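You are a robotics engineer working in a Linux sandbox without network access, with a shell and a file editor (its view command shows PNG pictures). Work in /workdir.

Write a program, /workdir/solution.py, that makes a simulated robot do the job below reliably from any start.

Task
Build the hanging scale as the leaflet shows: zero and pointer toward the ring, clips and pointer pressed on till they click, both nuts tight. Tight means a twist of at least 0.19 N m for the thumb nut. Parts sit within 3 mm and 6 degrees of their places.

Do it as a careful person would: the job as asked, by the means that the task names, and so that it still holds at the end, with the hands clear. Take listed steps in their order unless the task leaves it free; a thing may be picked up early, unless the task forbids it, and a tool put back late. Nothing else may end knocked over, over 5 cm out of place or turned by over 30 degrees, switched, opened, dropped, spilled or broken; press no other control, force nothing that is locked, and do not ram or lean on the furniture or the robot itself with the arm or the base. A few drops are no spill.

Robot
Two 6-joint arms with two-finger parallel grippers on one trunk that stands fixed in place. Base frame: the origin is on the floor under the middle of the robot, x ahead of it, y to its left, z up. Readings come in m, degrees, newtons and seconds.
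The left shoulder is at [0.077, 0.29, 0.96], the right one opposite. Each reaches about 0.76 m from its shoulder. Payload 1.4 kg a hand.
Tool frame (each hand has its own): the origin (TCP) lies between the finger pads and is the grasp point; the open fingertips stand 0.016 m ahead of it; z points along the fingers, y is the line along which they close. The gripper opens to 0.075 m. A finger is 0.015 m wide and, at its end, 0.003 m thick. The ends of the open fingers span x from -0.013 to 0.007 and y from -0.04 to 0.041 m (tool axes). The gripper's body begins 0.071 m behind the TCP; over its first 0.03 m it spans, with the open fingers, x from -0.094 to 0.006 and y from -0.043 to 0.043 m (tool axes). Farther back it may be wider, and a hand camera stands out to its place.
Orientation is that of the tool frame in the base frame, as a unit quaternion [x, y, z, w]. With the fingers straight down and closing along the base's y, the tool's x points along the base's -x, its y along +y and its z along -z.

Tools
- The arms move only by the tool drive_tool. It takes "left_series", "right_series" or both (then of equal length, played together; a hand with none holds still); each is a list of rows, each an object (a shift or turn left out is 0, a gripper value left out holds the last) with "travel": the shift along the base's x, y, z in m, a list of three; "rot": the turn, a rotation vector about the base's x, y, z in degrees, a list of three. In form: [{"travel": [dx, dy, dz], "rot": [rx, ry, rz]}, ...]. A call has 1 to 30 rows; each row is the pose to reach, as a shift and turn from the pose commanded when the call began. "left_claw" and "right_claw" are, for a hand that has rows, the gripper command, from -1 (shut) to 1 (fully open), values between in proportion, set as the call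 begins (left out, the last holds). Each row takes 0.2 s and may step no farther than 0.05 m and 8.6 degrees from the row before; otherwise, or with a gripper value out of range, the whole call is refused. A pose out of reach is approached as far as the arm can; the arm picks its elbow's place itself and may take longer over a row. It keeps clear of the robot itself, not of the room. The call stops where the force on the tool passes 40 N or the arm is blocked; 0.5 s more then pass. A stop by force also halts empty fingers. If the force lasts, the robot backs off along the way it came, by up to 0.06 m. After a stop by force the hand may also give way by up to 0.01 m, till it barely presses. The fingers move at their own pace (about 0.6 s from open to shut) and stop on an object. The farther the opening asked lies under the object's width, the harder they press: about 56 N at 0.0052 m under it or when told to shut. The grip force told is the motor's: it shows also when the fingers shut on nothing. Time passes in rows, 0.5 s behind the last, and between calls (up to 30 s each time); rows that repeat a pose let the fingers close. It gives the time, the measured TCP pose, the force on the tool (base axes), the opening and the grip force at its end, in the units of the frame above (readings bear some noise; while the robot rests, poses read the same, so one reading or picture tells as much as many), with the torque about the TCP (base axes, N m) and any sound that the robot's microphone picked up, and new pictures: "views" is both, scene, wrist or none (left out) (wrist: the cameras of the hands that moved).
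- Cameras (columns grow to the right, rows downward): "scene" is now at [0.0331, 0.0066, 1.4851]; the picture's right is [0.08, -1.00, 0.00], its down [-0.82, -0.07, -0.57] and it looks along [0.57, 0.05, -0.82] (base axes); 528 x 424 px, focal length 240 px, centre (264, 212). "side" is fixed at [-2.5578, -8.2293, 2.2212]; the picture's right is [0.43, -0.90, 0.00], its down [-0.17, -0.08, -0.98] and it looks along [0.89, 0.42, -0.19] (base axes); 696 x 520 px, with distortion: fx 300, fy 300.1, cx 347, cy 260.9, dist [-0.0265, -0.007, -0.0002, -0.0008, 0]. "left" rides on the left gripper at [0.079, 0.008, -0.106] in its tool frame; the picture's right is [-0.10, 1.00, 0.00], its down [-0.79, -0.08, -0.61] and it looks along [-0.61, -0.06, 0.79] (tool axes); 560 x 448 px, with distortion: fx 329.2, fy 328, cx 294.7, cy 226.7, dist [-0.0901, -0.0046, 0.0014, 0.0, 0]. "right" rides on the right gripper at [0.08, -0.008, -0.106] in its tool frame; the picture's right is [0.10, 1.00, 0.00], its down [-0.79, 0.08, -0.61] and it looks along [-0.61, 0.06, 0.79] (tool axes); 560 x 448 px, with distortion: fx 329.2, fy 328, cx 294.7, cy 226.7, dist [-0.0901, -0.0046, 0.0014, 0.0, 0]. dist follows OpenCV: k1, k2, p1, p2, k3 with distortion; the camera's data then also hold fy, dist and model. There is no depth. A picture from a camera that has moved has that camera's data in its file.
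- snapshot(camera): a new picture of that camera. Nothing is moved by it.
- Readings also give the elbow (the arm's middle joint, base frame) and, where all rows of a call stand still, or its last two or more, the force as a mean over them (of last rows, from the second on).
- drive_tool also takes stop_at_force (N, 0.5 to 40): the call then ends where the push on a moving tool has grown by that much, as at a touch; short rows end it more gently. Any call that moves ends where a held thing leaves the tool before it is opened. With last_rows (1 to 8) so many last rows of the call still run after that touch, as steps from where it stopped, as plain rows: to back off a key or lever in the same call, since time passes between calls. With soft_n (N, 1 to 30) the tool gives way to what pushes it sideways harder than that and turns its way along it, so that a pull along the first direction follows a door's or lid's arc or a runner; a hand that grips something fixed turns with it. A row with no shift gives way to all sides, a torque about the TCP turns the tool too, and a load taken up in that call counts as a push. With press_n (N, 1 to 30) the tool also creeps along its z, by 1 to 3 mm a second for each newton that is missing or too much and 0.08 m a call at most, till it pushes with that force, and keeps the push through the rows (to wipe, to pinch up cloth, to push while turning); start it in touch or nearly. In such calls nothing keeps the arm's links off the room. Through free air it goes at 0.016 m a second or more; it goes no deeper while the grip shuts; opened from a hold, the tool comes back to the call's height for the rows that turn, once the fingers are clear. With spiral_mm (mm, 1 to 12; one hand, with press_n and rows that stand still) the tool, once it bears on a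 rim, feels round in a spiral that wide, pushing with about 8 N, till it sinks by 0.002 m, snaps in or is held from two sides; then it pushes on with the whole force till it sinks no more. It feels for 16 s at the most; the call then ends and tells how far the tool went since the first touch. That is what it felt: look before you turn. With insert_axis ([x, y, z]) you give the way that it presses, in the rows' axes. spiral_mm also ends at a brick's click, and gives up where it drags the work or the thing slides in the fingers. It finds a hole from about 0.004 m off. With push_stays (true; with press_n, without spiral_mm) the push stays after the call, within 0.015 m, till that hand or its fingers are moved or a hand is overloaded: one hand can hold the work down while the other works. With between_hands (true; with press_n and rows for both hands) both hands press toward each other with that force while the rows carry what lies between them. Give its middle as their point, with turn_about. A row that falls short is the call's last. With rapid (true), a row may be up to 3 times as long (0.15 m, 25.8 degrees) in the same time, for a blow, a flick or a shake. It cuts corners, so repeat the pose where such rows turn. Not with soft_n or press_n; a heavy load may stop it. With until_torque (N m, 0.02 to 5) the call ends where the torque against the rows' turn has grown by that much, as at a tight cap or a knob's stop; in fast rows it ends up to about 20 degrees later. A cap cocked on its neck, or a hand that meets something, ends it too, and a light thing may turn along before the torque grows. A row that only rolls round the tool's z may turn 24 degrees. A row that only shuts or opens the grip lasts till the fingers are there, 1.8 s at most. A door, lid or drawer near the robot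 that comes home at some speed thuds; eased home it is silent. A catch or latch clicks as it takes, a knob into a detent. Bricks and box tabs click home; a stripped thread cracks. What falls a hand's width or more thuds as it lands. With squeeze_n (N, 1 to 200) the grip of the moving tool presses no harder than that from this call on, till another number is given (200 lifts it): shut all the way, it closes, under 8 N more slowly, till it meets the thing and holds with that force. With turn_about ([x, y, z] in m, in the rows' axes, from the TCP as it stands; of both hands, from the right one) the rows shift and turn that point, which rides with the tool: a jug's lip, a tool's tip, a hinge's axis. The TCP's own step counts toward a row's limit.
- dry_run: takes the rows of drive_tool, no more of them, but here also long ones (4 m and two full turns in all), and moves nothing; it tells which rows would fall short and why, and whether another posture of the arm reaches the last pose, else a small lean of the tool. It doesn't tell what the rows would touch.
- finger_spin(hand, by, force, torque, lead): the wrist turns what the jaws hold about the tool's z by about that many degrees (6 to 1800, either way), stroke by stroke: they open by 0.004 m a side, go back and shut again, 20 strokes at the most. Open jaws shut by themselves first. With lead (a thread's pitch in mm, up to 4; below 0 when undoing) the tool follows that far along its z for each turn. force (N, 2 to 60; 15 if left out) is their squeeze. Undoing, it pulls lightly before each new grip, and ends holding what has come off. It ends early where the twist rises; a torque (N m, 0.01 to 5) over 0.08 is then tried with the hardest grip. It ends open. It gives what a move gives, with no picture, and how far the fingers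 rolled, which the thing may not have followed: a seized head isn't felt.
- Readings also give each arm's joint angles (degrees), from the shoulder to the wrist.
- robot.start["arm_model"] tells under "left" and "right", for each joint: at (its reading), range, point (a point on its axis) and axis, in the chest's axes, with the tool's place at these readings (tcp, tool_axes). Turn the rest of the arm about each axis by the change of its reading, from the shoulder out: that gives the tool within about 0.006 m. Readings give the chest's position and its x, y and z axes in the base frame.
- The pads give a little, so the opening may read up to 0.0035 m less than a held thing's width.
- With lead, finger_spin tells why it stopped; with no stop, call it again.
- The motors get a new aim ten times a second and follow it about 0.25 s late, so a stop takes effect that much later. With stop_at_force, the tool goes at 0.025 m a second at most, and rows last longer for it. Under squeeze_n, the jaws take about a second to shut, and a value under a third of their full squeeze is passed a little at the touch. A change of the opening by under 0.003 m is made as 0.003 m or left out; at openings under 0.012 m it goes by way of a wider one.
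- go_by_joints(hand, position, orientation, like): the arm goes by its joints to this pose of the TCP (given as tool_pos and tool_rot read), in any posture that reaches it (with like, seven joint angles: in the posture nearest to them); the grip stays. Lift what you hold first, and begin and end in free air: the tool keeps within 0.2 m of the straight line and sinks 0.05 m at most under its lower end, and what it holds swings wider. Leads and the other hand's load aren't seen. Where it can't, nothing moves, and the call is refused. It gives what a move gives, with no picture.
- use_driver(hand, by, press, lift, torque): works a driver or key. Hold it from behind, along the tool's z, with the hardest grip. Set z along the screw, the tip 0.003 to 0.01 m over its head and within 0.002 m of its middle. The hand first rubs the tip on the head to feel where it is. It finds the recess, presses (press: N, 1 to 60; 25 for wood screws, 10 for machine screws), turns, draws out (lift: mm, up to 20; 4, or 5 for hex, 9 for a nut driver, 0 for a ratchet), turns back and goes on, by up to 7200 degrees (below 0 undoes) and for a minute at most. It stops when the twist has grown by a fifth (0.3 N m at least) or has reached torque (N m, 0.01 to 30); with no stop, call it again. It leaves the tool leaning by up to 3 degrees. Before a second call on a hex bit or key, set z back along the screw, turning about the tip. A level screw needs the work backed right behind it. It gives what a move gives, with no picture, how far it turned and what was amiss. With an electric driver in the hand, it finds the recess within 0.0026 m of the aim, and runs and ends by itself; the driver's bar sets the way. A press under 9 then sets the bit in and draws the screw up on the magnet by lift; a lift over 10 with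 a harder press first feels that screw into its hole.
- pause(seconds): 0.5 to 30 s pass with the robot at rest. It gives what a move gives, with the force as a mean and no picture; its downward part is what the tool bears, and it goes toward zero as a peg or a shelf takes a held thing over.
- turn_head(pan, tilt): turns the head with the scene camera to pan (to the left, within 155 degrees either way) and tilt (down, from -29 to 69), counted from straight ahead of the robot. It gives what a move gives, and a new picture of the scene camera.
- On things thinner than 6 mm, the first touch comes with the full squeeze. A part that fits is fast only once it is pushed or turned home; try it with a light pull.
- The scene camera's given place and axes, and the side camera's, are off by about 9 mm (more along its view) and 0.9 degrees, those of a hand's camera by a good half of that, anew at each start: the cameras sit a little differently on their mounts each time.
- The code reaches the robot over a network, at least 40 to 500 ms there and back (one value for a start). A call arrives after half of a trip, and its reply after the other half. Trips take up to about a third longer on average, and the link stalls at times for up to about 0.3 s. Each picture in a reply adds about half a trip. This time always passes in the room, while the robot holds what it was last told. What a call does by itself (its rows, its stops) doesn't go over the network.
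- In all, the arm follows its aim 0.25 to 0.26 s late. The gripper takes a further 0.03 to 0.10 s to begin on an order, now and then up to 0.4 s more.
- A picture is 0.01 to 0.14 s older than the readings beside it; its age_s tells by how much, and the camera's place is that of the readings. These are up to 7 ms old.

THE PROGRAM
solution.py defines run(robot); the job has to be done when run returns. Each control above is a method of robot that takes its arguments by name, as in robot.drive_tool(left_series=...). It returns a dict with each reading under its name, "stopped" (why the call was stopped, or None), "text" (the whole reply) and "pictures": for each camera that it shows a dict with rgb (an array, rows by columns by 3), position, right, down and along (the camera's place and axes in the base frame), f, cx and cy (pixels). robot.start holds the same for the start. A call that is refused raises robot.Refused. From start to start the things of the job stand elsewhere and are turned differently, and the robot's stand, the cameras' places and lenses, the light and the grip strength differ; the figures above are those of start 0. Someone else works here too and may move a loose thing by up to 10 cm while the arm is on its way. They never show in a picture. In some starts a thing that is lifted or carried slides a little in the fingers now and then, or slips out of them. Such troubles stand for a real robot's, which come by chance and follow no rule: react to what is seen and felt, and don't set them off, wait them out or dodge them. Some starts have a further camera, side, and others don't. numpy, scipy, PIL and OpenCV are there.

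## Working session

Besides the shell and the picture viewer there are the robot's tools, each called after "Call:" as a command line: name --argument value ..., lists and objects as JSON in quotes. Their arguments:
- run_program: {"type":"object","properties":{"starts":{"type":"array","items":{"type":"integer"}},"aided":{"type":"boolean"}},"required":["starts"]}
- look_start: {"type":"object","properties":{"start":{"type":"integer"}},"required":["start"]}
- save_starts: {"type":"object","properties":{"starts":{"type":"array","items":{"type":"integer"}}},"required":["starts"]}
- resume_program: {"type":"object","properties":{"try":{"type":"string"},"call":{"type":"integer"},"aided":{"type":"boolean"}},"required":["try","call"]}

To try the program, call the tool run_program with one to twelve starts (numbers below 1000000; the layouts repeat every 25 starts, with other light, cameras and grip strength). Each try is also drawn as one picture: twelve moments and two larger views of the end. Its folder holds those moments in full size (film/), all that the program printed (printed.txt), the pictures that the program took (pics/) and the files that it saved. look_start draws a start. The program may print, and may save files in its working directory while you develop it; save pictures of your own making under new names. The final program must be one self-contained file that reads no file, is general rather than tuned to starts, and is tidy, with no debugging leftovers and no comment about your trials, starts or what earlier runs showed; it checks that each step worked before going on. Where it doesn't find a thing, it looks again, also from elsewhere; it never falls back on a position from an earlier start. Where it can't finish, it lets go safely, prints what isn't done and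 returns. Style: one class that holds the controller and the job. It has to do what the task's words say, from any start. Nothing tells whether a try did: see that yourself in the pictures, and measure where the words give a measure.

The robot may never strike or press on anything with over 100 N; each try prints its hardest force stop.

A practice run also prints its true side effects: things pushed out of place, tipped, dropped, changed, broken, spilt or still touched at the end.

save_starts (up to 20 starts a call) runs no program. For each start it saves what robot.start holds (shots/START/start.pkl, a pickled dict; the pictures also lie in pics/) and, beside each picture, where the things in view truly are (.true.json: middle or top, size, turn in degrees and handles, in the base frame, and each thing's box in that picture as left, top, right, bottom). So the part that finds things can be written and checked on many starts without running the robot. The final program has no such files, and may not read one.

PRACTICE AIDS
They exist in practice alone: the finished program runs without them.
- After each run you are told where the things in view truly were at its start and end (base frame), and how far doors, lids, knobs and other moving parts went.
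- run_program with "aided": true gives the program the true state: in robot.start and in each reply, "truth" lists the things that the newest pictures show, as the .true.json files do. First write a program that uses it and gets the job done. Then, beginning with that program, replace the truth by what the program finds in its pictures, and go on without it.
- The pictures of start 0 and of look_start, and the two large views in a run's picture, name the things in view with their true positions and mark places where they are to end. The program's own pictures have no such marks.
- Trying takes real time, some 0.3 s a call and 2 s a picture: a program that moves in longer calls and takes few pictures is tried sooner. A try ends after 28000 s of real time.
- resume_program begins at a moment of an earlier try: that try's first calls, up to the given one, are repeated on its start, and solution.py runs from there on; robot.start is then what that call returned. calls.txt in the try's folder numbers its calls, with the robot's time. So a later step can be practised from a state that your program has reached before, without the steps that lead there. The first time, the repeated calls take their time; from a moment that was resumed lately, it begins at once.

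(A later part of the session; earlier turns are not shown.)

```bash
cd /workdir; cat src/p8.py
```

```text
    # ------------------------------------------------------------ fitting the parts

    def fitted(self, kind, index):
        """The part that sits in a seat; None if there is none."""
        return next((t for t in self.all(kind) if t['seat'] is not None and length(gap(t['seat'], SEATS[kind][index])[:2]) < 0.02), None)

    def check_case(self, view, spin=2, felt=False, stud=None):
        """Corrects the case's pose by a view, but not its height once that was felt; most closely at a stud, if given."""
        rise, lean = (0.05, 0.05) if felt else (2, 0.5)
        found = self.see(view, self.case, (3, rise, lean, spin), 8)
        if found['share'] < 0.55:
            found = max(found, self.see(view, self.case, (6, 1.5 * rise, 2 * lean, 2 * spin), 25), key=lambda found: found['share'])
        if found['share'] < 0.35:
            return False
        self.case['T'] = found['T']
        if stud is not None:
            self.check_stud(view, stud[:3, 3])
        return True

    def check_stud(self, view, stud):
        """Corrects the case's pose by what shows around a stud. A miss across the ear is taken as a turn of the case."""
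        T, found = self.case['T'], self.see(view, self.case, (1.5, 0.05, 0.02, 0.02), near=stud)
        if found['share'] < 0.6:
            wide = self.see(view, self.case, (6, 0.05, 0.02, 0.02), 30, near=stud)
            found = wide if wide['share'] > found['share'] + 0.1 else found
        if found['share'] > 0.45:
            x, y, _ = carry(inv(T) @ found['T'], stud)
            self.case['T'] = found['T'] @ frame(stud) @ turn('z', np.degrees(np.arctan(y / x))) @ frame(-stud)

    def offset(self, thing, seat, aside=False):
        """How a held part lies off its seat, by a picture that shows both. Unless it is aside, a wide part hides much of the case."""
        kind, view = thing['kind'], self.look(thing['hand'])
        if not self.check_hold(thing, view):
            raise Mishap(f'the {kind} has slipped')
        spin, blind = 0.02 if kind in BULKY and not aside else 2, kind == 'dial' and not aside
        if not self.check_case(view, spin, thing['felt'] or blind, seat if kind == 'nut' else None) and not blind or self.near_edge():
            raise Mishap('the case has moved')
        x = gap(self.case['T'] @ seat, self.pose(thing))
        if length(x[3:]) > ASKEW:
            raise Mishap(f'the {kind} is held the wrong way')
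        return x

    def approach(self, thing, seat, height):
        """Carries a part to a height over its seat. The dial is first held beside it, so that the case shows well."""
        hand = thing['hand']
        if thing['kind'] == 'dial':
            tools = raised(self.case['T'] @ seat, height + 0.005) @ inv(thing['hold']) @ frame(np.outer((1, -1), (0, 0.06, 0)))
            self.travel(hand, tools[self.strain(hand, tools).argmin()])
            self.offset(thing, seat, True)
        self.travel(hand, raised(self.case['T'] @ seat, height) @ inv(thing['hold']))
        self.aim(thing, seat, height, 1.5 * MM)

    def aim(self, thing, seat, height, close):
        """Brings a held part to a height over its seat."""
        hand, size = thing['hand'], np.abs(POINTS[thing['kind']][:, :2]).max()
        for _ in range(5):
            x = np.r_[height * UP, 0, 0, 0] - self.offset(thing, seat)
            straight = length(x[3:5]) < 1.2 * DEG and abs(x[5]) * size < 1.5 * close
            if straight and length(x[:2]) < close and abs(x[2]) < 2 * MM:
                break
            goal = frame(x[:3]) @ self.tool(hand) if straight else raised(self.case['T'] @ seat, height) @ inv(thing['hold'])
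            self.settle(hand, goal, 0.7 * close, 3)

    def gauge(self, thing, seat):
        """Touches the cover's rim with a held nut, to learn just how high the nut is."""
        rim = rim_by(seat)
        self.travel(thing['hand'], raised(self.case['T'] @ rim, 0.02) @ inv(thing['hold']))
        self.aim(thing, rim, 0.014, 1.5 * MM)
        self.press(thing['hand'], 3, 0.02)
        thing['felt'] = True
        self.reckon(thing, self.pose(thing)[2, 3] - self.offset(thing, rim)[2])
        self.lift(thing['hand'], 0.008)

    def next_try(self, thing, missed, bias=0):
        """The likeliest shift of a seat after its pin was missed at these shifts. A view errs most along its own direction."""
        way = self.sight(thing) * (1, 1, 0) @ self.case['T'][:3, :3]
        spread = np.linalg.inv(np.eye(3) * (1.1 * MM) ** 2 + np.outer(way, way) * (3 * MM) ** 2)
        off = PROBES + bias * way
        chance = np.exp(-0.5 * (off @ spread * off).sum(1))
        for shift in missed:
            chance *= 1 - 0.6 * np.exp(-(length(PROBES[:, :2] - shift[:2]) / (1.3 * MM)) ** 4)
        return frame(PROBES[chance.argmax()])

    def insert(self, thing, seat):
        """Lowers a held part onto its seat. Where it bears on a pin's top instead, it is aimed anew or felt into place."""
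        hand, kind, missed = thing['hand'], thing['kind'], []
        gates = np.array(GATES[kind]) * MM - seat[2, 3]
        top, gate = max(gates[0] + 0.012, 0.072 - seat[2, 3]), gates[0]
        on = gates[-1] * (0.75 if kind == 'pinion' else 0.5)
        for attempt in range(12):
            if attempt % (3 if kind == 'dial' else 12) == 0:
                self.approach(thing, seat, top)
            goal, hover = self.next_try(thing, missed) @ seat, gate + (4 if thing['felt'] else 6) * MM
            self.settle(hand, raised(self.case['T'] @ goal, hover) @ inv(thing['hold']), MM, 2)
            self.aim(thing, goal, hover, 0.6 * MM)
            self.press(hand, 4, hover)
            x = self.offset(thing, seat)
            if attempt % 2 and kind != 'nut' and x[2] > (on if kind == 'pinion' else min(on, 6 * MM)) and length(x[:2]) < 4 * MM:
                self.press(hand, 7, 0, spiral_mm=3)
                x = self.offset(thing, seat)
            if kind == 'nut' and x[2] < -2.5 * MM:
                raise Mishap('the nut has gone down beside its stud')
            if length(x[:2]) > 5 * MM:
                gate = gates[0]
            elif x[2] < on and length(x[:2]) < 4 * MM:
                return
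            else:
                before, gate, thing['felt'] = gate, gates[np.abs(gates - x[2]).argmin()], True
                self.reckon(thing, self.pose(thing)[2, 3] + np.clip(gate - x[2], -3 * MM, 3 * MM) * (kind != 'nut'))
                if gate != before:
                    missed = []
                elif attempt or kind == 'nut':
                    missed += [gap(seat, goal), gap(seat, inv(self.case['T']) @ self.pose(thing))]
            self.lift(hand, gate + 4 * MM - x[2])
        raise Mishap(f'the {kind} does not go on')

    def cap(self, cover, seat):
        """Sets the cover on: first the ear that is held, with the other one high; then that one is swept over its stud."""
        hand, side, missed = cover['hand'], np.sign(inv(cover['hold'])[0, 3]), []
        ears, nudge = frame(np.outer((side, -side), (0.106, 0, 0))), np.eye(4)

        def hinged(height, pitch, yaw=0):
            held = raised(self.case['T'] @ nudge @ seat, height) @ ears[0] @ turn('z', yaw) @ turn('y', side * pitch) @ ears[1]
            return held @ inv(cover['hold'])

        def misses(aside=False):
            self.offset(cover, seat, aside)
            return gap(self.case['T'] @ seat @ ears, self.pose(cover) @ ears)[:, :3] @ self.case['T'][:3, :3]

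        for attempt in range(10):
            self.travel(hand, frame(self.case['T'][:3, 1] * 0.035 * (-1) ** attempt) @ hinged(0.034, 4))
            misses(True)
            nudge = self.next_try(cover, missed, 1.5 * MM)
            for height in (0.032, 0.025, 0.024):
                self.settle(hand, hinged(height, 4), 0.6 * MM, 3)
                if height > 0.024:
                    misses()
            self.press(hand, 4, 0.012)
            near = misses()[0]
            if near[2] < 0.012 and length(near[:2]) < 5 * MM:
                nudge = frame(near * (1, 1, 0))
                self.settle(hand, hinged(0.007, 4), MM, 2)
                u = np.linspace(0, 1, 48)
                self.drive(hand, [hinged(0.007, pitch, yaw) for pitch, yaw in zip(4 - 4.5 * u, 2 * np.sin(6 * np.pi * u))])
                self.ease(hand, self.lower(hand, hinged(0, -0.5), 2 * MM), 2 * MM)
                near, far = misses()
                if near[2] < 5 * MM and far[2] < 9 * MM and length(far[:2]) < 8 * MM:
                    return
            else:
                missed += [nudge[:3, 3], near]
            self.lift(hand, 0.032 - near[2])
        raise Mishap('the cover does not go on')

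    def snap(self, thing):
        """Presses a part home till it is heard to click."""
        for force in (10, 18, 26, 26):
            if 'snap' in self.heard or 'click' in self.heard:
                break
            self.bear(thing['hand'], [self.tool(thing['hand'])] * 4, thing['hold'][:3, 3], -force * UP)
        if 'snap' not in self.heard and 'click' not in self.heard:
            raise Mishap(f"the {thing['kind']} does not click")

    def touch_rim(self, hand, seat, stroke):
        """Touches the cover's rim with shut fingers, well beside the nut that they turn, to learn just how high it is for this arm."""
        shifts = frame((turn('z', [30, -30]) @ rim_by(seat))[:, :3, 3] - seat[:3, 3] - GRIP * UP)
        tools = (shifts @ stroke[:, None]).reshape(-1, 4, 4)
        tool = tools[(self.strain(hand, self.case['T'] @ tools) + 0.1 * np.arange(len(tools))).argmin()]
        self.travel(hand, raised(self.case['T'] @ tool, 0.035), SHUT)
        if not self.check_case(self.look(hand)):
            raise Mishap('the case has moved')
        self.settle(hand, raised(self.case['T'] @ tool, 0.01), MM, 2)
        self.press(hand, 3, 0.015)
        rise = gap(self.case['T'] @ tool, self.tool(hand))[2] + MM / 2
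        if abs(rise) > 10 * MM:
            raise Mishap("the cover's rim is not where it was seen")
        self.case['T'] = raised(self.case['T'], rise)

    def tighten(self, index):
        """Runs a nut down its stud stroke by stroke till it is snug, then slowly turns it tight."""
        nut, seat, snug, tight = self.fitted('nut', index), SEATS['nut'][index], False, False
        cost = np.minimum(*self.spinning(index, np.array([self.case['T'], self.site])) + np.reshape((0, 5), (2, 1, 1, 1)))
        if np.isinf(cost.min()):
            raise RuntimeError('a nut is out of reach')
        k, span, first = np.unravel_index(cost.argmin(), cost.shape)
        hand, poses = HANDS[k], seat @ np.roll(SPINS, -first, 0)[:STROKES[span] + 1]
        self.make_way(hand)
        self.touch_rim(hand, seat, poses)
        self.travel(hand, raised(self.case['T'] @ poses[0], 0.03), WIDE)
        places, pull = [], np.zeros(3)
        for stroke in range(120):
            if not self.check_case(self.look(hand), 2, True, seat) or self.near_edge():
                break
            places.append((self.case['T'] @ seat)[:3, 3] * (1, 1, 0))
            if stroke:  # a stroke tends to drag the scale along, so the next one pulls against that
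                pull = pull - 0.6 * (places[-1] - places[-2]) - 0.12 * (places[-1] - places[0])
                pull *= 0.012 / max(length(pull), 0.012)
            else:
                self.settle(hand, raised(self.case['T'] @ poses[0], 0.018), MM, 2)
            self.settle(hand, self.case['T'] @ poses[0], MM, 2)
            self.grip(hand, 0)
            if self.opening(hand) < 0.02:
                break
            path = self.case['T'] @ (seat @ turn('z', -np.arange(1.5, 16, 1.5)) @ inv(seat) @ poses[0] if snug else poses[1:])
            path[:, :3, 3] += np.outer(np.linspace(0, not snug, len(path) + 1)[1:], pull)
            resisted = not self.drive(hand, path, until_torque=TIGHT if snug else SNUG)
            turned = -gap(self.case['T'] @ poses[0], self.tool(hand))[5]
            nut['seat'] = raised(seat, max(nut['seat'][2, 3] - seat[2, 3] - PITCH * turned / (2 * np.pi), -THREAD))
            if snug and (resisted or self.now[hand + '_wrist_torque'][2] > TIGHT):
                tight = True
                break
            back = self.case['T'] @ poses[max(round(turned / (7.5 * DEG)), 0)::-1]
            back[:, :3, 3] += np.outer(np.linspace(1, 0, len(back)), gap(back[0], self.tool(hand))[:3] * (1, 1, 0)) + 6 * MM * UP
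            self.drive(hand, [self.tool(hand), self.tool(hand), back[0], *back], WIDE)
            snug = resisted
        seat = raised(seat, -THREAD) if tight else nut['seat']
        nut.update(hand=hand, hold=inv(self.tool(hand)) @ self.pose(nut), seat=None)
        self.release(nut, seat, tight)
        if not tight:
            raise Mishap('a nut is not tight')

    def seat_of(self, kind, index):
        """Where a part is to go in the case. A spring goes by the pins of the two bars as they truly lie."""
        seat = SEATS[kind][index]
        if kind == 'spring':
            a, b = [carry(self.all(bar)[0]['seat'], (seat[0, 3], 0, 0)) for bar in ('hook bar', 'hanger')]
            seat = frame((*(a + b)[:2] / 2, seat[2, 3])) @ turn('z', np.degrees(np.arctan2(a[0] - b[0], b[1] - a[1])))
        return seat

    def release(self, thing, seat, fast=False):
        """Lets a part go and looks, from several sides if need be, whether it sits in its place. Gives its heading's error.

        A part that was felt or heard to be fast counts as in place in any case."""
        hand, kind = thing['hand'], thing['kind']
        self.let_go(thing)
        thing['T'] = self.case['T'] @ seat
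        for again in range(4):
            view = self.glance(middle(kind, thing['T']), close_range(kind)) if again else self.look(hand)
            if view and self.check_case(view, stud=seat if kind == 'nut' else None):
                found = self.see(view, thing, (1.5, 0.3, 0.05, 2 if kind != 'cover' else 0.3), 6, self.case['T'] @ seat)
                x = gap(self.case['T'] @ seat, found['T'])
                if found['share'] > 0.5 and length(x[:2]) < 2.4 * MM and (found['headed'] or kind != 'dial'):
                    thing['seat'], self.views = inv(self.case['T']) @ found['T'] if kind in PLAYING else seat, []
                    return x[5] / DEG
            elif again:
                self.seek_case()
                thing['T'] = self.case['T'] @ seat
        if not fast:
            self.seek(thing)
            x = gap(self.case['T'] @ seat, thing['T'])
            if kind != 'nut' or length(x[:2]) > 6 * MM or length(x[3:5]) > 12 * DEG:
                raise Mishap(f'the {kind} is not in its place')
        thing['seat'], self.views = seat, []
        return 0

    def straighten(self, thing, hand, grasp, seat):
        """Takes hold of a part on its pin again and turns it true."""
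        kind = thing['kind']
        G, width = self.grasps[kind]['tool'][grasp], self.grasps[kind]['width'][grasp]
        self.make_way(hand)
        self.travel(hand, raised(self.pose(thing) @ G, 0.03), width + 8 * MM)
        for height in (0.016, 0.012):
            self.check_case(self.look(hand))
            self.settle(hand, raised(self.pose(thing) @ G, height), 0.7 * MM, 3)
        self.lower(hand, self.pose(thing) @ G, 0)
        self.grip(hand, 0)
        thing.update(hand=hand, hold=inv(self.tool(hand)) @ self.pose(thing), seat=None, share=0.8, depth=0)
        for _ in range(2):
            error, axis = self.offset(thing, seat)[5] / DEG, frame(self.pose(thing)[:3, 3])
            self.settle(hand, axis @ turn('z', -error) @ inv(axis) @ self.tool(hand), 0.6 * MM, 2)

    def fit_part(self, kind, index):
        if np.isinf(self.seating(kind, index, self.case['T'][None]).min()):
            self.move_case([(kind, index)])
        final = self.seating(kind, index, self.case['T'][None])[0]
        thing = min((t for t in self.loose() if t['kind'] == kind), key=lambda t: self.route(t, final.min(0))[0])
        self.fetch(thing, final.min(0))
        hand, grasp, self.heard = thing['hand'], thing['grasp'], ''
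        seat = alike(kind, self.seat_of(kind, index))[final[:, HANDS.index(hand), grasp].argmin()]
        if kind == 'nut':
            self.gauge(thing, seat)
        (self.cap if kind == 'cover' else self.insert)(thing, seat)
        if kind in CLICKING:
            self.snap(thing)
        error = self.release(thing, seat, kind in CLICKING)
        for _ in range(3):
            if abs(error) > SKEW.get(kind, 180):
                self.straighten(thing, hand, grasp, seat)
                error = self.release(thing, seat, kind in CLICKING)
        if kind in SKEW and abs(error) > 5:
            raise RuntimeError(f'the {kind} does not sit straight')

    # ------------------------------------------------------------ the job

    def do_step(self, kind, index):
        self.draw_back()
        if not self.fitted(kind, index):
            self.fit_part(kind, index)
        if kind == 'nut':
            self.tighten(index)

    def empty_hands(self):
        """Puts down what the hands hold. What has fallen out of them is looked for."""
        for thing in [t for t in self.things if t['hand']]:
            hand, kind = thing['hand'], thing['kind']
            stuck = not self.slide_to(hand, raised(self.tool(hand), 0.03), 0.004, stop_at_force=25)
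            if stuck or self.opening(hand) < 0.7 * MM:
                self.let_go(thing)
                thing['T'] = raised(thing['T'], self.ground([thing])[cells(thing['T'][:2, 3])] - thing['T'][2, 3])
                self.seek(thing)
            elif kind == 'case':
                self.put(thing, self.site)
            else:
                k, grasp = HANDS.index(hand), thing['grasp']
                goals, costs = min(self.stopovers(kind, self.terrain()), key=lambda stop: stop[1][:, k, grasp].min())
                self.put(thing, goals[costs[:, k, grasp].argmin()])
                self.shun(thing, grasp)

    def persist(self, step, *arguments):
        """Does a step; after a mishap, gets things back in order and tries again."""
        for attempt in range(6):
            try:
                if attempt:
                    self.empty_hands()
                    self.seek_case()
                return step(*arguments)
            except Mishap as mishap:
                print(f'Trying again: {mishap}.')
        raise RuntimeError('a step failed again and again')

    def build(self):
        left = list(ORDER)
        try:
            self.survey()
            self.persist(self.move_case, ORDER)
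            while left:
                self.persist(self.do_step, *left[0])
                left.pop(0)
            print('The scale is built.')
        except (RuntimeError, Mishap, self.robot.Refused) as trouble:
            print(f'Stopped, as {trouble}. Not fitted:', ', '.join(kind for kind, _ in left))
        for step in (self.empty_hands, lambda: self.park('left'), lambda: self.park('right')):
            try:
                step()
            except (RuntimeError, Mishap, self.robot.Refused) as trouble:
                print(f'While clearing the hands, {trouble}.')
```

```bash
cd /workdir; cat src/p7.py
```

```text
    # ------------------------------------------------------------ taking, putting and drawing things

    def grip(self, hand, opening):
        self.drive(hand, [self.tool(hand)] * 2, opening)

    def lift(self, hand, height):
        self.settle(hand, raised(self.tool(hand), height), 2 * MM, 2)

    def lower(self, hand, goal, beyond):
        """Goes slowly down to a pose and tries to go beyond, so as to bear lightly on what it meets. Gives the height left."""
        end = raised(goal, -beyond)
        self.drive(hand, self.within_reach(hand, np.array([*self.straight(self.tool(hand), end, 0.004), end])))
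        return self.tool(hand)[2, 3] - goal[2, 3]

    def press(self, hand, force, depth, **options):
        """Lets the tool creep straight down, through about that depth of free air, till it bears with a force."""
        self.drive(hand, [self.tool(hand)] * min(5 + int(depth / 0.0016), 30), press_n=force, insert_axis=[0, 0, -1], **options)

    def seek(self, thing):
        """Takes a close look at a loose part, and searches for it if it is no longer there."""
        kind = thing['kind']
        if kind == 'case':
            return self.seek_case()
        place = middle(kind, thing['T'])
        self.forget(thing)
        self.unseen |= length(CHART - place[:2]) < 0.13
        self.glance(place, close_range(kind))
        self.find(kind, place)
        thing.update(T=self.things[-1]['T'])
        self.things[-1], self.views = thing, []

    def seek_case(self):
        """Looks for the case about where it was, from above, and then from elsewhere."""
        for distance in (0.3, 0.36, 0.4, 0.33, 0.3, 0.27, 0.35):
            view = self.glance(middle('case', self.case['T']), distance)
            if view and self.place_case(view):
                self.views = []
                return
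        raise RuntimeError('the case is lost from sight')

    def place_case(self, view):
        """Finds the case in a view, by its dial once that is in, though it may have been pushed and turned."""
        case, dial, guesses = self.case, self.fitted('dial', 0), [self.case['T']]
        kind, seat = ('dial', dial['seat']) if dial else ('case', np.eye(4))
        own = [t for t in self.things if t is case or t['seat'] is not None]
        for _, poses in self.spot(view, kind, self.ground([case]) + seat[2, 3], own)[:1]:
            guesses.append(max(poses[0] @ inv(seat) @ turn('z', [0, 180]), key=lambda T: T[:3, 0] @ case['T'][:3, 0]))
        fits = [self.see(view, case, (12, 12, 6, 8), 40, T @ turn('z', spin)) for T in guesses for spin in (0, 7, -7)]
        found = max(fits, key=lambda found: found['share'])
        zero = find_zero(view, found['seen'] @ seat) if dial else None
        if zero is not None:
            found = self.see(view, case, (3, 2, 1, 3), 12, self.camera(view) @ zero @ inv(seat))
        if found['share'] > 0.5:
            case['T'] = found['T']
        return found['share'] > 0.5 and (zero is not None or not dial)

    def spy(self, view, thing, errors, search):
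        """Corrects the pose of a thing on the bench by a close view. Tells whether it showed."""
        kind, guess = thing['kind'], thing['T']
        if kind in ROUND:
            glancing = unit(guess[:3, 3] - self.camera(view)[:3, 3])[2] > -0.6
            guess, errors = self.resting(thing), (errors[0], 3 if glancing else 0.3, 0.3, errors[3])
        found = self.see(view, thing, errors, search, guess)
        if kind == 'bridge' and found['share'] < 0.93:
            leaning = [self.see(view, thing, errors, search, guess @ turn('x', roll)) for roll in (30, -30)]
            found = max([found] + leaning, key=lambda f: f['share'] + 0.08 * (f is found))
        if found['share'] > 0.5:
            poses = alike(kind, found['T'])
            thing['T'] = poses[length(gap(poses, thing['T'])[:, 3:]).argmin()]
        return found['share'] > 0.5

    def sight(self, thing):
        """The direction in which a hand's camera sees what that hand holds."""
        return unit(self.pose(thing)[:3, 3] - (self.tool(thing['hand']) @ self.mount[thing['hand']])[:3, 3])

    def reckon(self, thing, height):
        """Takes a held thing to be at this height on its line of sight, as far as its size in the picture allows."""
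        T, sight = self.pose(thing), self.sight(thing)
        limit = DEPTH * (2.5 if thing['felt'] else 1)
        depth = np.clip(thing['depth'] + (height - T[2, 3]) / min(sight[2], -0.2), -limit, limit)
        thing.update(hold=inv(self.tool(thing['hand'])) @ frame(sight * (depth - thing['depth'])) @ T, depth=depth)

    def swivelled(self, hand, T, turns):
        """The poses of a held thing after these turns between the pads."""
        pivot = self.tool(hand) @ frame(TIP - 3 * MM * UP)
        return pivot @ turns @ inv(pivot) @ T

    def gripped(self, thing):
        """Whether the fingers stand as far apart as a held thing is wide where it was taken."""
        return self.opening(thing['hand']) > max(self.grasps[thing['kind']]['width'][thing['grasp']] - 4.5 * MM, 0.7 * MM)

    def check_hold(self, thing, view, play=1.5 * MM):
        """Corrects how a thing sits in the fingers by a view. Tells whether it is still there."""
        hand, kind, T, sight = thing['hand'], thing['kind'], self.pose(thing), self.sight(thing)
        last, lean = frame(-sight * thing['depth']) @ T, 1 if kind in ('dial', 'cover') else 0.05

        def better(found, guesses, errors, search, margin):
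            return max([found] + [self.see(view, thing, errors, search, guess) for guess in guesses],
                       key=lambda f: f['share'] + margin * (f is found))

        found = self.see(view, thing, (0.3, 0.3, lean, 0.5), 0, last)
        if found['share'] < 0.95 * thing['share']:
            found = better(found, [last], (2, 1.5, lean, 2), 8, 0.06)
        if kind == 'cover':
            found = better(found, self.swivelled(hand, last, turn('y', [2, -2, 4, -4])), (1, 1, 1.5, 1), 0, 0.04)
        if kind == 'nut' and found['share'] < 0.5:
            found = better(found, frame(np.outer((0, 5, -5, 10, -10), sight) * MM) @ last, (1.5, 1.5, lean, 2), 12, 0.2)
        if kind not in ROUND and found['share'] < (0.35 if kind == 'pointer' else 0.5):
            turns = np.vstack([turn('y', [0, 6, -6, 15, -15]), turn('z', [5, -5])])
            tries = [self.see(view, thing, (3, 3, 5, 4), 16, guess) for guess in self.swivelled(hand, last, turns)]
            signs = self.signs(view, MATERIALS[SHAPES[kind][0]['material']], [thing])
            found = max([found] + tries, key=lambda f: f['share'] + 2 * match(view, signs, kind, f['seen'], 0)[0] + 0.25 * (f is found))
        there = found['share'] > (0.28 if kind == 'pinion' else 0.35)
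        if there:
            thing.update(hold=inv(self.tool(hand)) @ frame(sight * thing['depth']) @ found['T'], share=max(found['share'], 0.6))
            x = gap(last, found['T'])
            if length(np.cross(x[:3], sight)) < play and length(x[3:]) < ASKEW and kind != 'cover':
                self.reckon(thing, T[2, 3])
        return there and self.gripped(thing)

    def take(self, thing, hand, grasp):
        """Picks a thing up. Tells whether it is in the hand; if not, its place has been looked at anew."""
        kind = thing['kind']
        G, width = self.grasps[kind]['tool'][grasp], self.grasps[kind]['width'][grasp]
        self.make_way(hand)
        self.travel(hand, raised(thing['T'] @ G, 0.035), width + SPARE)
        view = self.look(hand)
        if not self.spy(view, thing, (8, 6, 8, 6) if kind == 'bridge' else (8, 2, 1, 5), 30):
            self.seek(thing)
            self.shun(thing, grasp)
            return False
        if kind == 'spring' and max(self.see(view, thing, (1, 0.5, 0.3, 0.3), near=eye)['share'] for eye in EYES) < 0.55:
            self.draw_near(thing)  # that lays its eyes flat again
            return False
        for height in (0.016, 0.014):
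            cost = self.handling(kind, self.resting(thing)[None], self.terrain([thing]))[0, HANDS.index(hand), grasp]
            if length(gap(self.tool(hand), thing['T'] @ G)[3:]) > ASKEW or np.isinf(cost) and height > 0.015:
                self.shun(thing, grasp)
                return False
            self.settle(hand, raised(thing['T'] @ G, height), MM, 2)
            if height > 0.015:
                self.spy(self.look(hand), thing, (2, 1.5, 1, 2), 8)
        left = self.lower(hand, thing['T'] @ G, (1 if kind in (*ROUND, 'case', 'bridge') else 6 if kind == 'cover' else 4) * MM)
        if left < 3.5 * MM:
            self.grip(hand, 0)
            if -4.5 * MM < self.opening(hand) - width < 2 * MM:
                tips = carry(self.tool(hand), gripper_points(width))[:, 2].min() - carry(thing['T'], POINTS[kind])[:, 2].min()
                thing.update(hand=hand, hold=inv(self.tool(hand)) @ raised(thing['T'], min(tips, 0)), grasp=grasp)
                thing.update(share=1.0, depth=0, felt=False)
                self.lift(hand, 0.03)
                if self.check_hold(thing, self.look(hand), 4 * MM):
                    turned = length(untwist(thing['hold'] @ G)[3:])
                    if turned > ASKEW:
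                        raise Mishap(f'the {kind} is held the wrong way')
                    if kind != 'cover' or turned < SAG:
                        return True
                self.lower(hand, thing['T'] @ G, 0)
                thing.update(hand=None)
        self.grip(hand, width + SPARE)
        self.lift(hand, 0.04)
        self.seek(thing)
        self.shun(thing, grasp)
        return False

    def shun(self, thing, grasp):
        """Makes a grasp that has failed, and those like it, dearer."""
        tools = self.grasps[thing['kind']]['tool']
        thing['misses'] = thing['misses'] + 2.0 * (length(gap(tools, tools[grasp]) * (1, 1, 1, 0.02, 0.02, 0.02)) < 0.007)

    def ease(self, hand, left, beyond):
        """Takes back most of the push that lower() left."""
        self.slide_to(hand, raised(self.tool(hand), np.clip(left + beyond - 1.5 * MM, 0, 0.012)))

    def let_go(self, thing):
        """Opens the fingers as far as there is room, and draws them off upward."""
        hand, tool, rise = thing['hand'], self.tool(thing['hand']), 0.06 if thing['kind'] == 'case' else 0.032
        thing.update(T=self.pose(thing), hand=None)
        H, widths = cv2.dilate(self.terrain(), disc(1)), self.opening(hand) + np.array([18, 14, 11, 8]) * MM
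        width = next((w for w in widths if clearance(H, raised(tool, 3 * MM)[None], gripper_points(w))[0] > 0), widths[-1])
        self.grip(hand, max(width, 13 * MM))
        self.drive(hand, self.within_reach(hand, self.straight(self.tool(hand), raised(self.tool(hand), rise), 0.006)))

    def put(self, thing, goal):
        """Puts what a hand holds down on the bench."""
        hand, kind = thing['hand'], thing['kind']
        tool = goal @ self.grasps[kind]['tool'][thing['grasp']]
        hover = (0.035 if kind == 'case' else 0.015) + max(self.bench - carry(tool @ thing['hold'], POINTS[kind])[:, 2].min(), 0)
        self.travel(hand, raised(tool, hover))
        if self.check_hold(thing, self.look(hand)):
            held = tool @ thing['hold']
            x = gap(held, goal) * (1 if kind in ROUND else (1, 1, 0, 0, 0, 1))
            if length(x[3:]) < ASKEW:
                tool = self.within_reach(hand, frame(held[:3, 3]) @ twist(x) @ frame(-held[:3, 3]) @ tool)
        self.settle(hand, raised(tool, hover - 0.005), 1.5 * MM)
        left = self.lower(hand, tool, 4 * MM)
        self.ease(hand, left, 4 * MM)
        if kind == 'case':
            self.settle(hand, raised(tool, max(left, 0)), 1.5 * MM, 3)
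        self.let_go(thing)
        if length(gap(thing['T'], goal)[3:]) < 90 * DEG:
            thing['T'] = goal
        if not self.spy(self.look(hand), thing, (6, 2, 1, 5), 20):
            self.seek(thing)

    def fish(self, thing, most):
        """Nips a small part that no proper grasp can reach, and sets it down nearer. Tells whether there was a way to."""
        kind = thing['kind']
        for height, errors, search in ((0.035, (8, 2, 1, 5), 30), (0.02, (4, 2, 1, 3), 12)):
            for _, hand, first, opening in sorted(self.nips(thing, most), key=lambda way: way[0])[:8]:
                if (last := self.landing(thing, hand, first, opening)) is not None:
                    break
            else:
                return False
            planned = middle(kind, self.resting(thing))
            self.make_way(hand)
            self.travel(hand, raised(first, height), opening)
            if not self.spy(self.look(hand), thing, errors, search):
                break
        else:
            goal = frame(middle(kind, thing['T']) - planned) @ first
            self.settle(hand, raised(goal, 0.016), MM, 2)
            self.lower(hand, goal, 0)
            for width in (opening - 7 * MM, 0):  # as fingers that stand aslant close, the lower one leaves the bench
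                self.press(hand, 2, 0.006)
                self.grip(hand, width)
            if self.opening(hand) > 5 * MM:
                grasp = length(gap(thing['T'] @ self.grasps[kind]['tool'], self.tool(hand))).argmin()
                thing.update(hand=hand, hold=inv(self.tool(hand)) @ thing['T'], grasp=grasp, share=0.6, depth=0)
                self.lift(hand, 0.03)
                self.travel(hand, raised(last, 0.015))
                self.ease(hand, self.lower(hand, last, 2 * MM), 2 * MM)
                thing.update(T=self.pose(thing), hand=None)
            self.grip(hand, opening)
            self.lift(hand, 0.04)
        self.seek(thing)
        return True

    def draw_near(self, thing):
        """Draws a part that can't be gripped where it lies to a better place, under a fingertip. Tells whether there was a way to."""
        kind, H = thing['kind'], self.terrain([thing])
        ways = list(self.rakes(thing) if kind in SMALL else self.drags(thing))
        if not ways:
            return False
        far = self.remoteness(H)
        hand, first, last, after, _ = min(ways, key=lambda way: way[4] + min(
            self.handling(kind, alike(kind, way[3])[::3], H).min(), 25 + 80 * far[square(middle(kind, way[3]))]))
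        before = thing['T']
        self.make_way(hand)
        self.travel(hand, raised(first, 0.025), 0)
        if self.spy(self.look(hand), thing, (8, 2, 1, 5), 30):
            shift = frame(carry(thing['T'] @ inv(before), first[:3, 3]) - first[:3, 3])
            first, last = self.within_reach(hand, shift @ np.array([first, last]))
            for height in (0.008, MM):
                self.settle(hand, raised(first, height), MM, 2)
            self.bear(hand, [first, *self.straight(first, last, 0.004)], TIP, 4 * unit(last[:3, 3] - first[:3, 3]) - 7 * UP)
            self.lift(hand, 0.03)
            thing['T'] = after
            thing['drawn'].append(first[:3, 3])
        self.seek(thing)
        return True

    def put_aside(self, thing):
        self.fetch(thing, np.minimum(self.seating(thing['kind'], 0, self.site[None])[0].min(0), 20), False)

    def make_room(self, thing, final, direct, dear):
        """Puts other parts aside if they alone make it so dear to take a part or to pass it on. Tells whether it did."""
        kind, others = thing['kind'], [t for t in self.loose() if t is not thing and t['kind'] not in HANDLES]
        cost, _, grasp, pose, goal = self.route(thing, final, direct, others)
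        if cost >= dear - 2 * CLEARING or self.kept:
            return False
        places = [pose] if goal is None else [pose, goal]
        self.kept = [(SHAPES[kind], T) for T in places]
        taken = cv2.dilate(height_map(self.kept, 0), disc(16)) > 0
        for T in places:
            points = carry(T @ self.grasps[kind]['tool'][grasp], gripper_points(self.grasps[kind]['width'][grasp] + SPARE))
            taken[cells(points[points[:, 2] < self.bench + 0.035, :2])] = True
        way = [t for t in others if cv2.dilate(np.uint8(taken), disc(4))[cells(footprint(t['kind'], t['T']))].any()]
        try:
            for other in way:
                self.put_aside(other)
        finally:
            self.kept = []
        return bool(way)

    def fetch(self, thing, final, direct=True):
        """Gets a thing into a hand, in a grasp whose final cost is low. Not direct: puts it aside."""
        for _ in range(16):
            if thing['kind'] == 'nut' and abs(thing['T'][2, 2]) < 0.9:
                self.seek(thing)  # only a view from above tells on which of its two rests it lies
            cost, hand, grasp, pose, goal = self.route(thing, final, direct)
            if cost > final.min() + 3 * STOPOVER and self.make_room(thing, final, direct, cost):
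                continue
            if np.isinf(cost):
                small = thing['kind'] in SMALL
                if not (small and self.fish(thing, 0.45) or self.draw_near(thing) or small and self.fish(thing, 0.82)):
                    self.seek(thing)
                continue
            thing['T'] = pose
            if self.take(thing, hand, grasp):
                if goal is not None:
                    self.put(thing, goal)
                if goal is None or not direct:
                    return
        raise RuntimeError(f"the {thing['kind']} could not be picked up")

    def level(self):
        return self.case['T'][2, 2] > np.cos(2.5 * DEG)

    def near_edge(self):
        return not self.on_bench(self.case['T'][:3, 3], 0.04)

    def move_case(self, steps):
        """Clears a place on the bench where the arms can do these steps, and stands the case there."""
        if self.all('dial')[0]['seat'] is not None:
            raise RuntimeError('the scale has got out of reach')
        self.site, looked = self.work_spot(steps), False
        while (way := [thing for thing in self.loose() if self.in_the_way(thing, self.site[None])[0]]) or not looked:
            looked = not way
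            if way:
                self.put_aside(way[0])
            for thing in self.loose() if looked and self.level() else ():
                if length(middle(thing['kind'], thing['T']) - self.site[:3, 3]) < 0.25:
                    self.seek(thing)
        for _ in range(4):
            self.fetch(self.case, self.handling('case', self.site[None], self.terrain([self.case]))[0])
            self.put(self.case, self.site)
            x = gap(self.case['T'], self.site)
            if not self.level():
                raise Mishap('something lies under the case')
            if length(x[:2]) < 0.008 and abs(x[5]) < 5 * DEG:
                break
        else:
            raise Mishap('the case could not be stood in its place')
        self.mark_case(0)
        for hand in HANDS:
            self.measure_arm(hand, 3)
        self.site = self.case['T']

    def draw_back(self):
        """If the case has been pushed from its place, takes it by an ear and draws it back."""
        case, x, ears = self.case, gap(self.case['T'], self.site), frame(0.04 * UP)
        if length(x[:2]) < 0.015 and abs(x[5]) < 10 * DEG or not self.level():
            return
        cost = self.handling('cover', np.array([case['T'], *self.straight(case['T'], self.site)]) @ ears, self.terrain([case])).max(0)
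        if np.isinf(cost.min()):
            return
        k, grasp = np.unravel_index(cost.argmin(), cost.shape)
        hand, G = HANDS[k], ears @ self.grasps['cover']['tool'][grasp]
        self.make_way(hand)
        self.travel(hand, raised(case['T'] @ G, 0.065), 0.04)
        if not self.check_case(self.look(hand)):
            raise Mishap('the case has moved')
        self.settle(hand, raised(case['T'] @ G, 0.058), MM, 2)
        self.lower(hand, case['T'] @ G, 0)
        self.grip(hand, 0)
        self.drive(hand, self.straight(case['T'], self.site, 0.005) @ G)
        self.grip(hand, 0.04)
        self.lift(hand, 0.06)
        case['T'] = self.site
        self.seek_case()
```

```bash
cd /workdir; cat src/p4.py
```

```text
# ---------------------------------------------------------------- the robot and its job

SIGHT = np.array([-np.sin(19 * DEG), 0, np.cos(19 * DEG)])  # from a hand's camera, clear of the fingertips
LOOKS = np.array([turn('z', way) @ turn('y', -pitch) @ DOWN @ turn('z', roll)
                  for way in range(-90, 91, 15) for pitch in range(-20, 51, 10) for roll in (-50, -25, 0, 25, 50)])
PRODS = np.array([turn('z', way) @ turn('y', -pitch) @ DOWN @ turn('z', roll) for way in range(-45, 46, 15)
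                  for pitch in (0, 15, 30, 40, 44, 47, 50, 53, 56, 60) for roll in range(-90, 91, 15)])
STIFFNESS = np.array([255, 255, 255, 14, 14, 10])  # of the joints, in N m a radian
JOINT_DOUBT = np.array([0.6, 0.6, 0.6, 3.5, 2, 3]) * DEG
CHAIN = np.eye(6) + np.pad(np.tril(np.ones((3, 3)), -1), (1, 2))  # a link's pitch takes in the errors of those before it
AHEAD = frame((0.33, 0, 0.05)) @ DOWN  # from an arm's root: about here its readings tell the tool's place best
SHUT, SPARE = 4 * MM, 11 * MM  # the opening for looking, and how much wider than a part the fingers come down
GAZE = unit(np.array([-0.079, 0, 0.116]))  # from a hand's camera to its fingertips
GRIP, WIDE = 19 * MM, 44 * MM  # how high over a nut's seat the fingertips turn it, and their opening between strokes
SPINS = frame(GRIP * UP) @ turn('z', np.arange(0, -360, -7.5)) @ DOWN @ frame(-TIP)  # tool poses on a nut, clockwise
STROKES = (16, 12, 8, 6)  # how many of them a stroke may go through
PITCH, THREAD = 1 * MM, 5.8 * MM
SNUG, TIGHT = 0.2, 0.32  # N m; a nut needs 0.19
SKEW = {'hook bar': 1.3, 'hanger': 1.3, 'dial': 2.5, 'pointer': 2.5}  # degrees past which a part is turned true again
ASKEW = 25 * DEG  # a part that is turned farther than this from what was planned is planned for anew
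DEPTH = 4 * MM  # how far a held part may lie behind or before where its size in the picture puts it
SAG = 4 * DEG  # a cover that droops farther than this is not held firmly
PROBES = np.mgrid[-16:17, -16:17, :1].reshape(3, -1).T * MM / 4  # where a pin may be, from where it was seen
STOPOVER, CLEARING = 4, 3  # the costs of putting a part down on the way, and of moving one out of the way
CHART = MAP_CORNER + CELL * np.stack(np.meshgrid(*[np.arange(1.5, n, 4) for n in MAP_SIZE], indexing='ij'), -1)


class Mishap(Exception):
    """A step went wrong in a way that another try may mend."""


class ScaleBuilder:
    def __init__(self, robot):
        self.robot, self.now, self.heard = robot, robot.start, ''
        self.given_root, self.root, self.given_mount, self.mount, self.finger_fit, self.offsets = {}, {}, {}, {}, {}, {}
        for hand in HANDS:
            joints = robot.start['arm_model'][hand]['point']
            self.root[hand] = self.given_root[hand] = np.array([*joints[0][:2], joints[1][2]]) + robot.start['chest position']
            self.mount[hand] = self.given_mount[hand] = inv(self.read(hand)) @ make_view(robot.start['pictures'][hand])['read']
            self.offsets[hand] = np.zeros(6)
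        self.bench = 0.74  # a bench's usual height, till it is measured
        self.things, self.marks, self.sightings, self.views, self.site, self.kept = [], [], [], [], None, []
        self.edge, self.tall, self.home = np.float32(CHART[[0, 0, -1, -1], [0, -1, -1, 0]]), np.zeros(MAP_SIZE, bool), None
        self.top, self.unseen = np.ones((2, *CHART.shape[:2]), bool)
        self.counts = {material: np.zeros(CHART.shape[:2]) for material in ('bench', 'wood', 'paper')}
        self.grasps, self.seats = {kind: make_grasps(kind) for kind in PINCHES}, {}

    # ------------------------------------------------------------ where things are

    def read(self, hand):
        return frame(self.now[hand + '_tool_pos'], Rot.from_quat(self.now[hand + '_tool_rot']).as_matrix())

    def opening(self, hand):
        return self.now[hand + '_grip_width']

    def angles(self, hand, reading):
        return arm_angles(self.given_root[hand], reading)[0]

    def corrected(self, hand, reading):
        return arm_pose(self.root[hand], self.angles(hand, reading) + self.offsets[hand])

    def as_read(self, hand, T):
        return arm_pose(self.given_root[hand], arm_angles(self.root[hand], T)[0] - self.offsets[hand])

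    def tool(self, hand):
        return self.corrected(hand, self.read(hand))

    def add(self, kind, T):
        self.things.append(dict(kind=kind, T=T, hand=None, hold=None, seat=None, misses=0, drawn=[], felt=False))
        return self.things[-1]

    def all(self, kind):
        return [thing for thing in self.things if thing['kind'] == kind]

    @property
    def case(self):
        return self.all('case')[0]

    def loose(self):
        return [thing for thing in self.things if thing['kind'] in SEATS and thing['seat'] is None]

    def forget(self, thing):
        self.things = [t for t in self.things if t is not thing]

    def pose(self, thing):
        if thing['hand']:
            return self.tool(thing['hand']) @ thing['hold']
        return thing['T'] if thing['seat'] is None else self.pose(self.case) @ thing['seat']

    def carried(self, thing):
        return thing['hand'] or thing['seat'] is not None and self.case['hand']

    def terrain(self, without=(), caution=1):
        """The heights of all that stands on the bench; with caution, also of what may stand there."""
        standing = [t for t in self.things if not self.carried(t)
                    and not any(t is w or w['kind'] == 'case' and t['seat'] is not None for w in without)]
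        unknown = max([0] + [POINTS[kind][:, 2].max() + 0.008 for kind, n in KIT.items() if len(self.all(kind)) < n])
        H = height_map([(SHAPES[t['kind']], self.pose(t)) for t in standing], self.bench + caution * unknown)
        H[self.tall] = self.bench + caution * 0.25
        return H

    # ------------------------------------------------------------ moving

    def call(self, name, **arguments):
        self.now = getattr(self.robot, name)(**arguments)
        self.heard += ''.join(line for line in self.now['text'].splitlines() if line.startswith('heard'))
        return self.now

    def strain(self, hand, T):
        """How awkward tool poses are for an arm; inf where it can't take them."""
        q, stretch = arm_angles(self.root[hand], T)
        way, upper, fore, pitch, swing, roll = np.moveaxis(np.degrees(q - self.offsets[hand]), -1, 0)
        wrist, roll = np.abs(fore - pitch - 13.8), np.abs(roll)
        can = (stretch < 0.513) & (upper - fore > 14) & (upper - fore < 145) & (wrist < 85) & (roll < 115)
        ahead = (T[..., 0, :3] @ BULK.T).min(-1) + T[..., 0, 3]  # of the robot's own body
        can &= (np.abs(swing) < 75) & (np.abs(way) < 95) & (ahead > 0.183)
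        excess = (stretch - 0.45) / 0.04, (roll - 95) / 18, (wrist - 72) / 12, (0.25 - stretch) / 0.05, (0.205 - ahead) / 0.015
        cost = sum(np.maximum(x, 0) ** 2 for x in excess)
        return np.where(can, cost, np.inf)

    def within_reach(self, hand, T):
        """Poses drawn in toward the shoulder as far as the elbow needs."""
        q = arm_angles(self.root[hand], T)[0]
        lack = np.maximum(14 * DEG - (q[..., 1] - q[..., 2]), 0) / 2
        q[..., 1] += lack
        q[..., 2] -= lack
        return arm_pose(self.root[hand], q)

    def drive(self, hand, path, opening=None, **options):
        """Leads the tool through true poses. Tells whether it went on to the end."""
        goals = np.array([self.read(hand), *self.as_read(hand, np.array(path))])
        if opening is not None:
            options[hand + '_claw'] = float(np.clip(opening / 0.0375 - 1, -1, 1))
        for i in range(1, len(goals), 30):
            steps = gap(goals[i - 1], goals[i:i + 30])
            rows = [dict(travel=s[:3].tolist(), rot=np.degrees(s[3:]).tolist()) for s in steps]
            if self.call('drive_tool', **{hand + '_series': rows}, **options)['stopped']:
                return False
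        return True

    def bear(self, hand, path, point, force):
        """Leads the tool along a path while a point of it pushes with a force. The soft joints get the lead that this takes."""
        q = arm_angles(self.root[hand], np.array([path[0]] * 6 + list(path) + [path[-1]] * 4))[0]
        places = (arm_pose(self.root[hand], q[:, None] + 1e-4 * np.c_[np.zeros(6), CHAIN].T) @ np.r_[point, 1])[..., :3]
        lead = (places[:, 1:] - places[:, :1]) / 1e-4 @ force / STIFFNESS @ CHAIN.T
        share = np.r_[np.arange(1, 7) / 6, np.ones(len(path)), np.arange(3, -1, -1) / 4]
        self.drive(hand, arm_pose(self.root[hand], q + share[:, None] * lead))

    def straight(self, start, goal, step=0.025):
        x = gap(start, goal)
        n = int(max(length(x[:3]) / step, length(x[3:]) / (5 * DEG))) + 1
        x = np.outer(np.arange(1, n + 1) / n, x)
        return frame(start[:3, 3] + x[:, :3], Rot.from_rotvec(x[:, 3:]).as_matrix() @ start[:3, :3])

    def swing(self, hand, start, goal, step):
        """A path on which all joints turn evenly."""
        a, b = arm_angles(self.root[hand], np.array([start, goal]))[0]
        fine = arm_pose(self.root[hand], np.linspace(a, b, 41))
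        x = gap(fine[:-1], fine[1:])
        rows = np.r_[0, np.cumsum(np.maximum(length(x[:, :3]) / step, length(x[:, 3:]) / (6.5 * DEG)))]
        u = np.interp(np.linspace(0, rows[-1], int(rows[-1]) + 2), rows, np.linspace(0, 1, 41))
        return arm_pose(self.root[hand], a + u[:, None] * (b - a))

    def slide_to(self, hand, goal, step=0.025, **options):
        return self.drive(hand, self.within_reach(hand, self.straight(self.tool(hand), goal, step)), **options)

    def settle(self, hand, goal, close=0.5 * MM, tries=4):
        """Goes straight to a pose, and corrects till the readings agree."""
        for _ in range(tries):
            x = gap(self.tool(hand), goal)
            if length(x[:2]) < close and abs(x[2]) < 1.5 * close and length(x[3:]) < close / 0.06:
                break
            if not self.slide_to(hand, goal):
                raise Mishap('the hand met something, or lost its load')

    def load(self, hand):
        """Points of what a hand carries, in its tool's frame; lowered by as much as they may droop."""
        tool = self.tool(hand)
        loads = [carry(self.pose(t), FLESH[t['kind']]) for t in self.things if self.carried(t) == hand]
        return [carry(inv(tool), p - np.outer(0.1 * length(p[:, :2] - tool[:2, 3]), UP)) for p in loads]

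    def travel(self, hand, goal, opening=None):
        """Goes to a pose through free air: up as far as needed, over, and down."""
        H, start, load = cv2.dilate(self.terrain(), disc(8)), self.tool(hand), self.load(hand)
        points = np.vstack([gripper_points(w) for w in {self.opening(hand), opening or self.opening(hand)}] + load)
        step = 0.022 if load else 0.035
        for level in min(start[2, 3], goal[2, 3]) + np.arange(0, 0.2, 0.012):
            a, b = [raised(T, max(0, level - T[2, 3])) for T in (start, goal)]
            over = self.swing(hand, *self.within_reach(hand, np.array([a, b])), step)
            if clearance(H, self.swing(hand, over[0], over[-1], 0.008), points).min() > 0.014:
                break
        up = self.straight(start, a, step) if a[2, 3] > start[2, 3] + MM else over[:0]
        down = [b, *self.straight(b, goal, step)] if b[2, 3] > goal[2, 3] + MM else []
        if not self.drive(hand, self.within_reach(hand, np.array([*up, *over, *down, goal])), opening):
            self.slide_to(hand, raised(self.tool(hand), 0.03))
            raise Mishap('the arm met something on its way, or lost its load')

    def park(self, hand, lift=0):
        side = np.sign(self.root[hand][1])
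        rest = frame(self.root[hand] + (0.17, side * 0.13, lift)) @ turn('z', side * 35) @ DOWN
        if length(gap(self.tool(hand), rest)[:3]) > 0.025:
            self.travel(hand, rest)

    def make_way(self, hand):
        self.park(HANDS[1 - HANDS.index(hand)])

    # ------------------------------------------------------------ looking

    def look(self, hand):
        """A view from a hand's camera, or from the head's if there is no hand."""
        view = make_view(self.robot.snapshot(camera=hand or 'scene')['pictures'][hand or 'scene'])
        view.update(hand=hand)
        if hand:
            view.update(fingers=finger_solids(hand, self.opening(hand)), reading=view['read'] @ inv(self.given_mount[hand]))
        return view

    def camera(self, view):
        return self.corrected(view['hand'], view['reading']) @ self.mount[view['hand']] if view['hand'] else view['read']

    def scenery(self, view, without=()):
        """All that a view may show, as solids with their poses in the camera's frame. The fingers come first."""
        to_camera = inv(self.camera(view))
        scene = [(view['fingers'], inv(self.mount[view['hand']]))] if view['hand'] else []
        return scene + [(SHAPES[t['kind']], to_camera @ self.pose(t)) for t in self.things if not any(t is w for w in without)]

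    def see(self, view, thing, errors, search=0, guess=None, near=None):
        """Fits a thing, or what is near a point of it, to a view; errors is what doubt() takes. Finds a pose in the base frame."""
        kind, C, T = thing['kind'], self.camera(view), self.pose(thing) if guess is None else guess
        seated = [t for t in self.things if t['seat'] is not None] if kind == 'case' else []
        solids = SHAPES[kind] + [s for t in seated for s in moved(SHAPES[t['kind']], t['seat'])]
        others = self.scenery(view, [thing] + seated)
        if near is not None:
            others.append(([s for s in solids if length(s['centre'] - near) > 0.035], inv(C) @ T))
            solids = [s for s in solids if length(s['centre'] - near) <= 0.035]
        found = fit(view, solids, inv(C) @ T, doubt(T, *errors), others, (8, 5, 3, 2) if search > 10 else (4, 3, 2), search)
        headed = HEADINGS[kind](view, found['T']) if kind == 'clip' or kind in HEADINGS and errors[3] >= 2 else None
        if headed is not None and headed is not found['T']:
            turned = fit(view, solids, headed, doubt(T, 1, errors[1] / 2, errors[2] / 2, 2), others, (4, 3, 2))
            found = found if kind == 'cover' and turned['share'] < found['share'] - 0.02 else turned
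        return dict(found, seen=found['T'], T=C @ found['T'], headed=headed is not None)

    def vantages(self, hand, target, distance):
        """Tool poses from which a hand's camera sees a point, and their costs."""
        tools = self.facing(hand, target) @ LOOKS
        tools[:, :3, 3] = target - tools[:, :3, :3] @ (self.mount[hand][:3, 3] + distance * SIGHT)
        cost = self.strain(hand, tools) + 6 * (1 + (tools[:, :3, :3] @ SIGHT)[:, 2])
        tools, cost = tools[np.isfinite(cost)], cost[np.isfinite(cost)]
        free = clearance(cv2.dilate(self.terrain(), disc(12)), tools, gripper_points(SHUT)) > 0.02
        return tools[free], cost[free]

    def look_at(self, hand, target, distance, unlike=(), novelty=1.5):
        """A view of a point with shut fingers, from a posture unlike those of the given views; None if there is none."""
        tools, cost = self.vantages(hand, np.array(target), distance)
        if not len(tools):
            return None
        earlier = [self.angles(hand, view['reading']) for view in unlike if view['hand'] == hand]
        if earlier:
            q = arm_angles(self.root[hand], tools)[0]
            cost = cost - novelty * length((q[:, None] - earlier) * (2, 2, 2, 2, 2, 1)).min(1)
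        self.make_way(hand)
        self.travel(hand, tools[cost.argmin()], SHUT)
        return self.look(hand)

    # ------------------------------------------------------------ learning the errors of the arms and cameras

    def find_fingers(self, view):
        """Tells from the open fingers how a hand's camera truly sits."""
        hand = view['hand']
        given = self.given_mount[hand]
        A = np.kron(np.eye(2), given[:3, :3])
        A[:3, 3:] = np.cross(given[:3, 3], given[:3, :3].T).T
        spread = A @ np.diag(np.square([0.004, 0.004, 0.005, 0.006, 0.006, 0.006])) @ A.T
        found = max((fit(view, view['fingers'], inv(given), spread, (), (10, 6, 4, 3, 2), 40, frame(UP * z) @ inv(given))
                     for z in (-0.008, 0, 0.008)), key=lambda found: found['share'])
        if found['share'] > 0.65:
            self.finger_fit[hand], self.mount[hand] = found, inv(found['T'])
        return hand in self.finger_fit

    def mark_case(self, height):
        """Begins to use the case, where it stands this high over the bench, as a mark to measure the arms by."""
        self.marks.append(dict(height=height, place=np.r_[self.case['T'][:2, 3], heading(self.case['T']) * DEG]))

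    def note_case(self, view, found):
        noise = 4 * found['cov'] + doubt(found['T'], 0.8, 0.8, 0.2, 0.2)
        self.sightings.append(dict(hand=view['hand'], q=self.angles(view['hand'], view['reading']), seen=found['seen'],
                                   weight=np.linalg.inv(np.linalg.cholesky(noise)), mark=len(self.marks) - 1))

    def calibrate(self):
        """Finds the errors of the arms and cameras, the bench's height and the marks that agree with all sightings."""
        side, mark, q, seen, weight = [np.array([HANDS.index(s[k]) if k == 'hand' else s[k] for s in self.sightings])
                                       for k in ('hand', 'mark', 'q', 'seen', 'weight')]
        given, places = np.array([self.given_root[h] for h in HANDS]), np.array([m['place'] for m in self.marks])
        fingers = np.array([self.finger_fit[h]['T'] for h in HANDS])
        slack = np.array([np.linalg.cholesky(2 * self.finger_fit[h]['cov']) for h in HANDS])
        heights, ahead = np.array([m['height'] for m in self.marks]), arm_angles(np.zeros(3), AHEAD)[0]

        def unpack(x):
            arms, place = x[:30].reshape(2, 15), places + x[31:].reshape(-1, 3) * (0.01, 0.01, 0.05)
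            offsets, bench = (arms[:, :6] * JOINT_DOUBT) @ CHAIN.T, self.bench + 0.01 * x[30]
            roots = given + AHEAD[:3, 3] - arm_pose(np.zeros(3), ahead + offsets)[:, :3, 3] + 3 * MM * arms[:, 6:9]
            mounts = inv(fingers @ twist((slack @ arms[:, 9:, None])[..., 0]))
            marks = frame(np.c_[place[:, :2], bench + heights]) @ turn('z', np.degrees(place[:, 2]))
            return offsets, roots, mounts, bench, place, marks

        def misses(x):
            offsets, roots, mounts, _, _, marks = unpack(x)
            miss = untwist(inv(arm_pose(roots[side], q + offsets[side]) @ mounts[side] @ seen) @ marks[mark])
            miss = (weight @ miss[..., None])[..., 0]
            return np.r_[(miss / (1 + (miss ** 2).mean(1, keepdims=True) / 3) ** 0.4).ravel(), x[:30], x[30:] / 10]

        *arms, self.bench, place, marks = unpack(least_squares(misses, np.zeros(31 + places.size), max_nfev=25).x)
        self.offsets, self.root, self.mount = [dict(zip(HANDS, x)) for x in arms]
        self.case['T'] = marks[-1]
        for m, p in zip(self.marks, place):
            m['place'] = p
```

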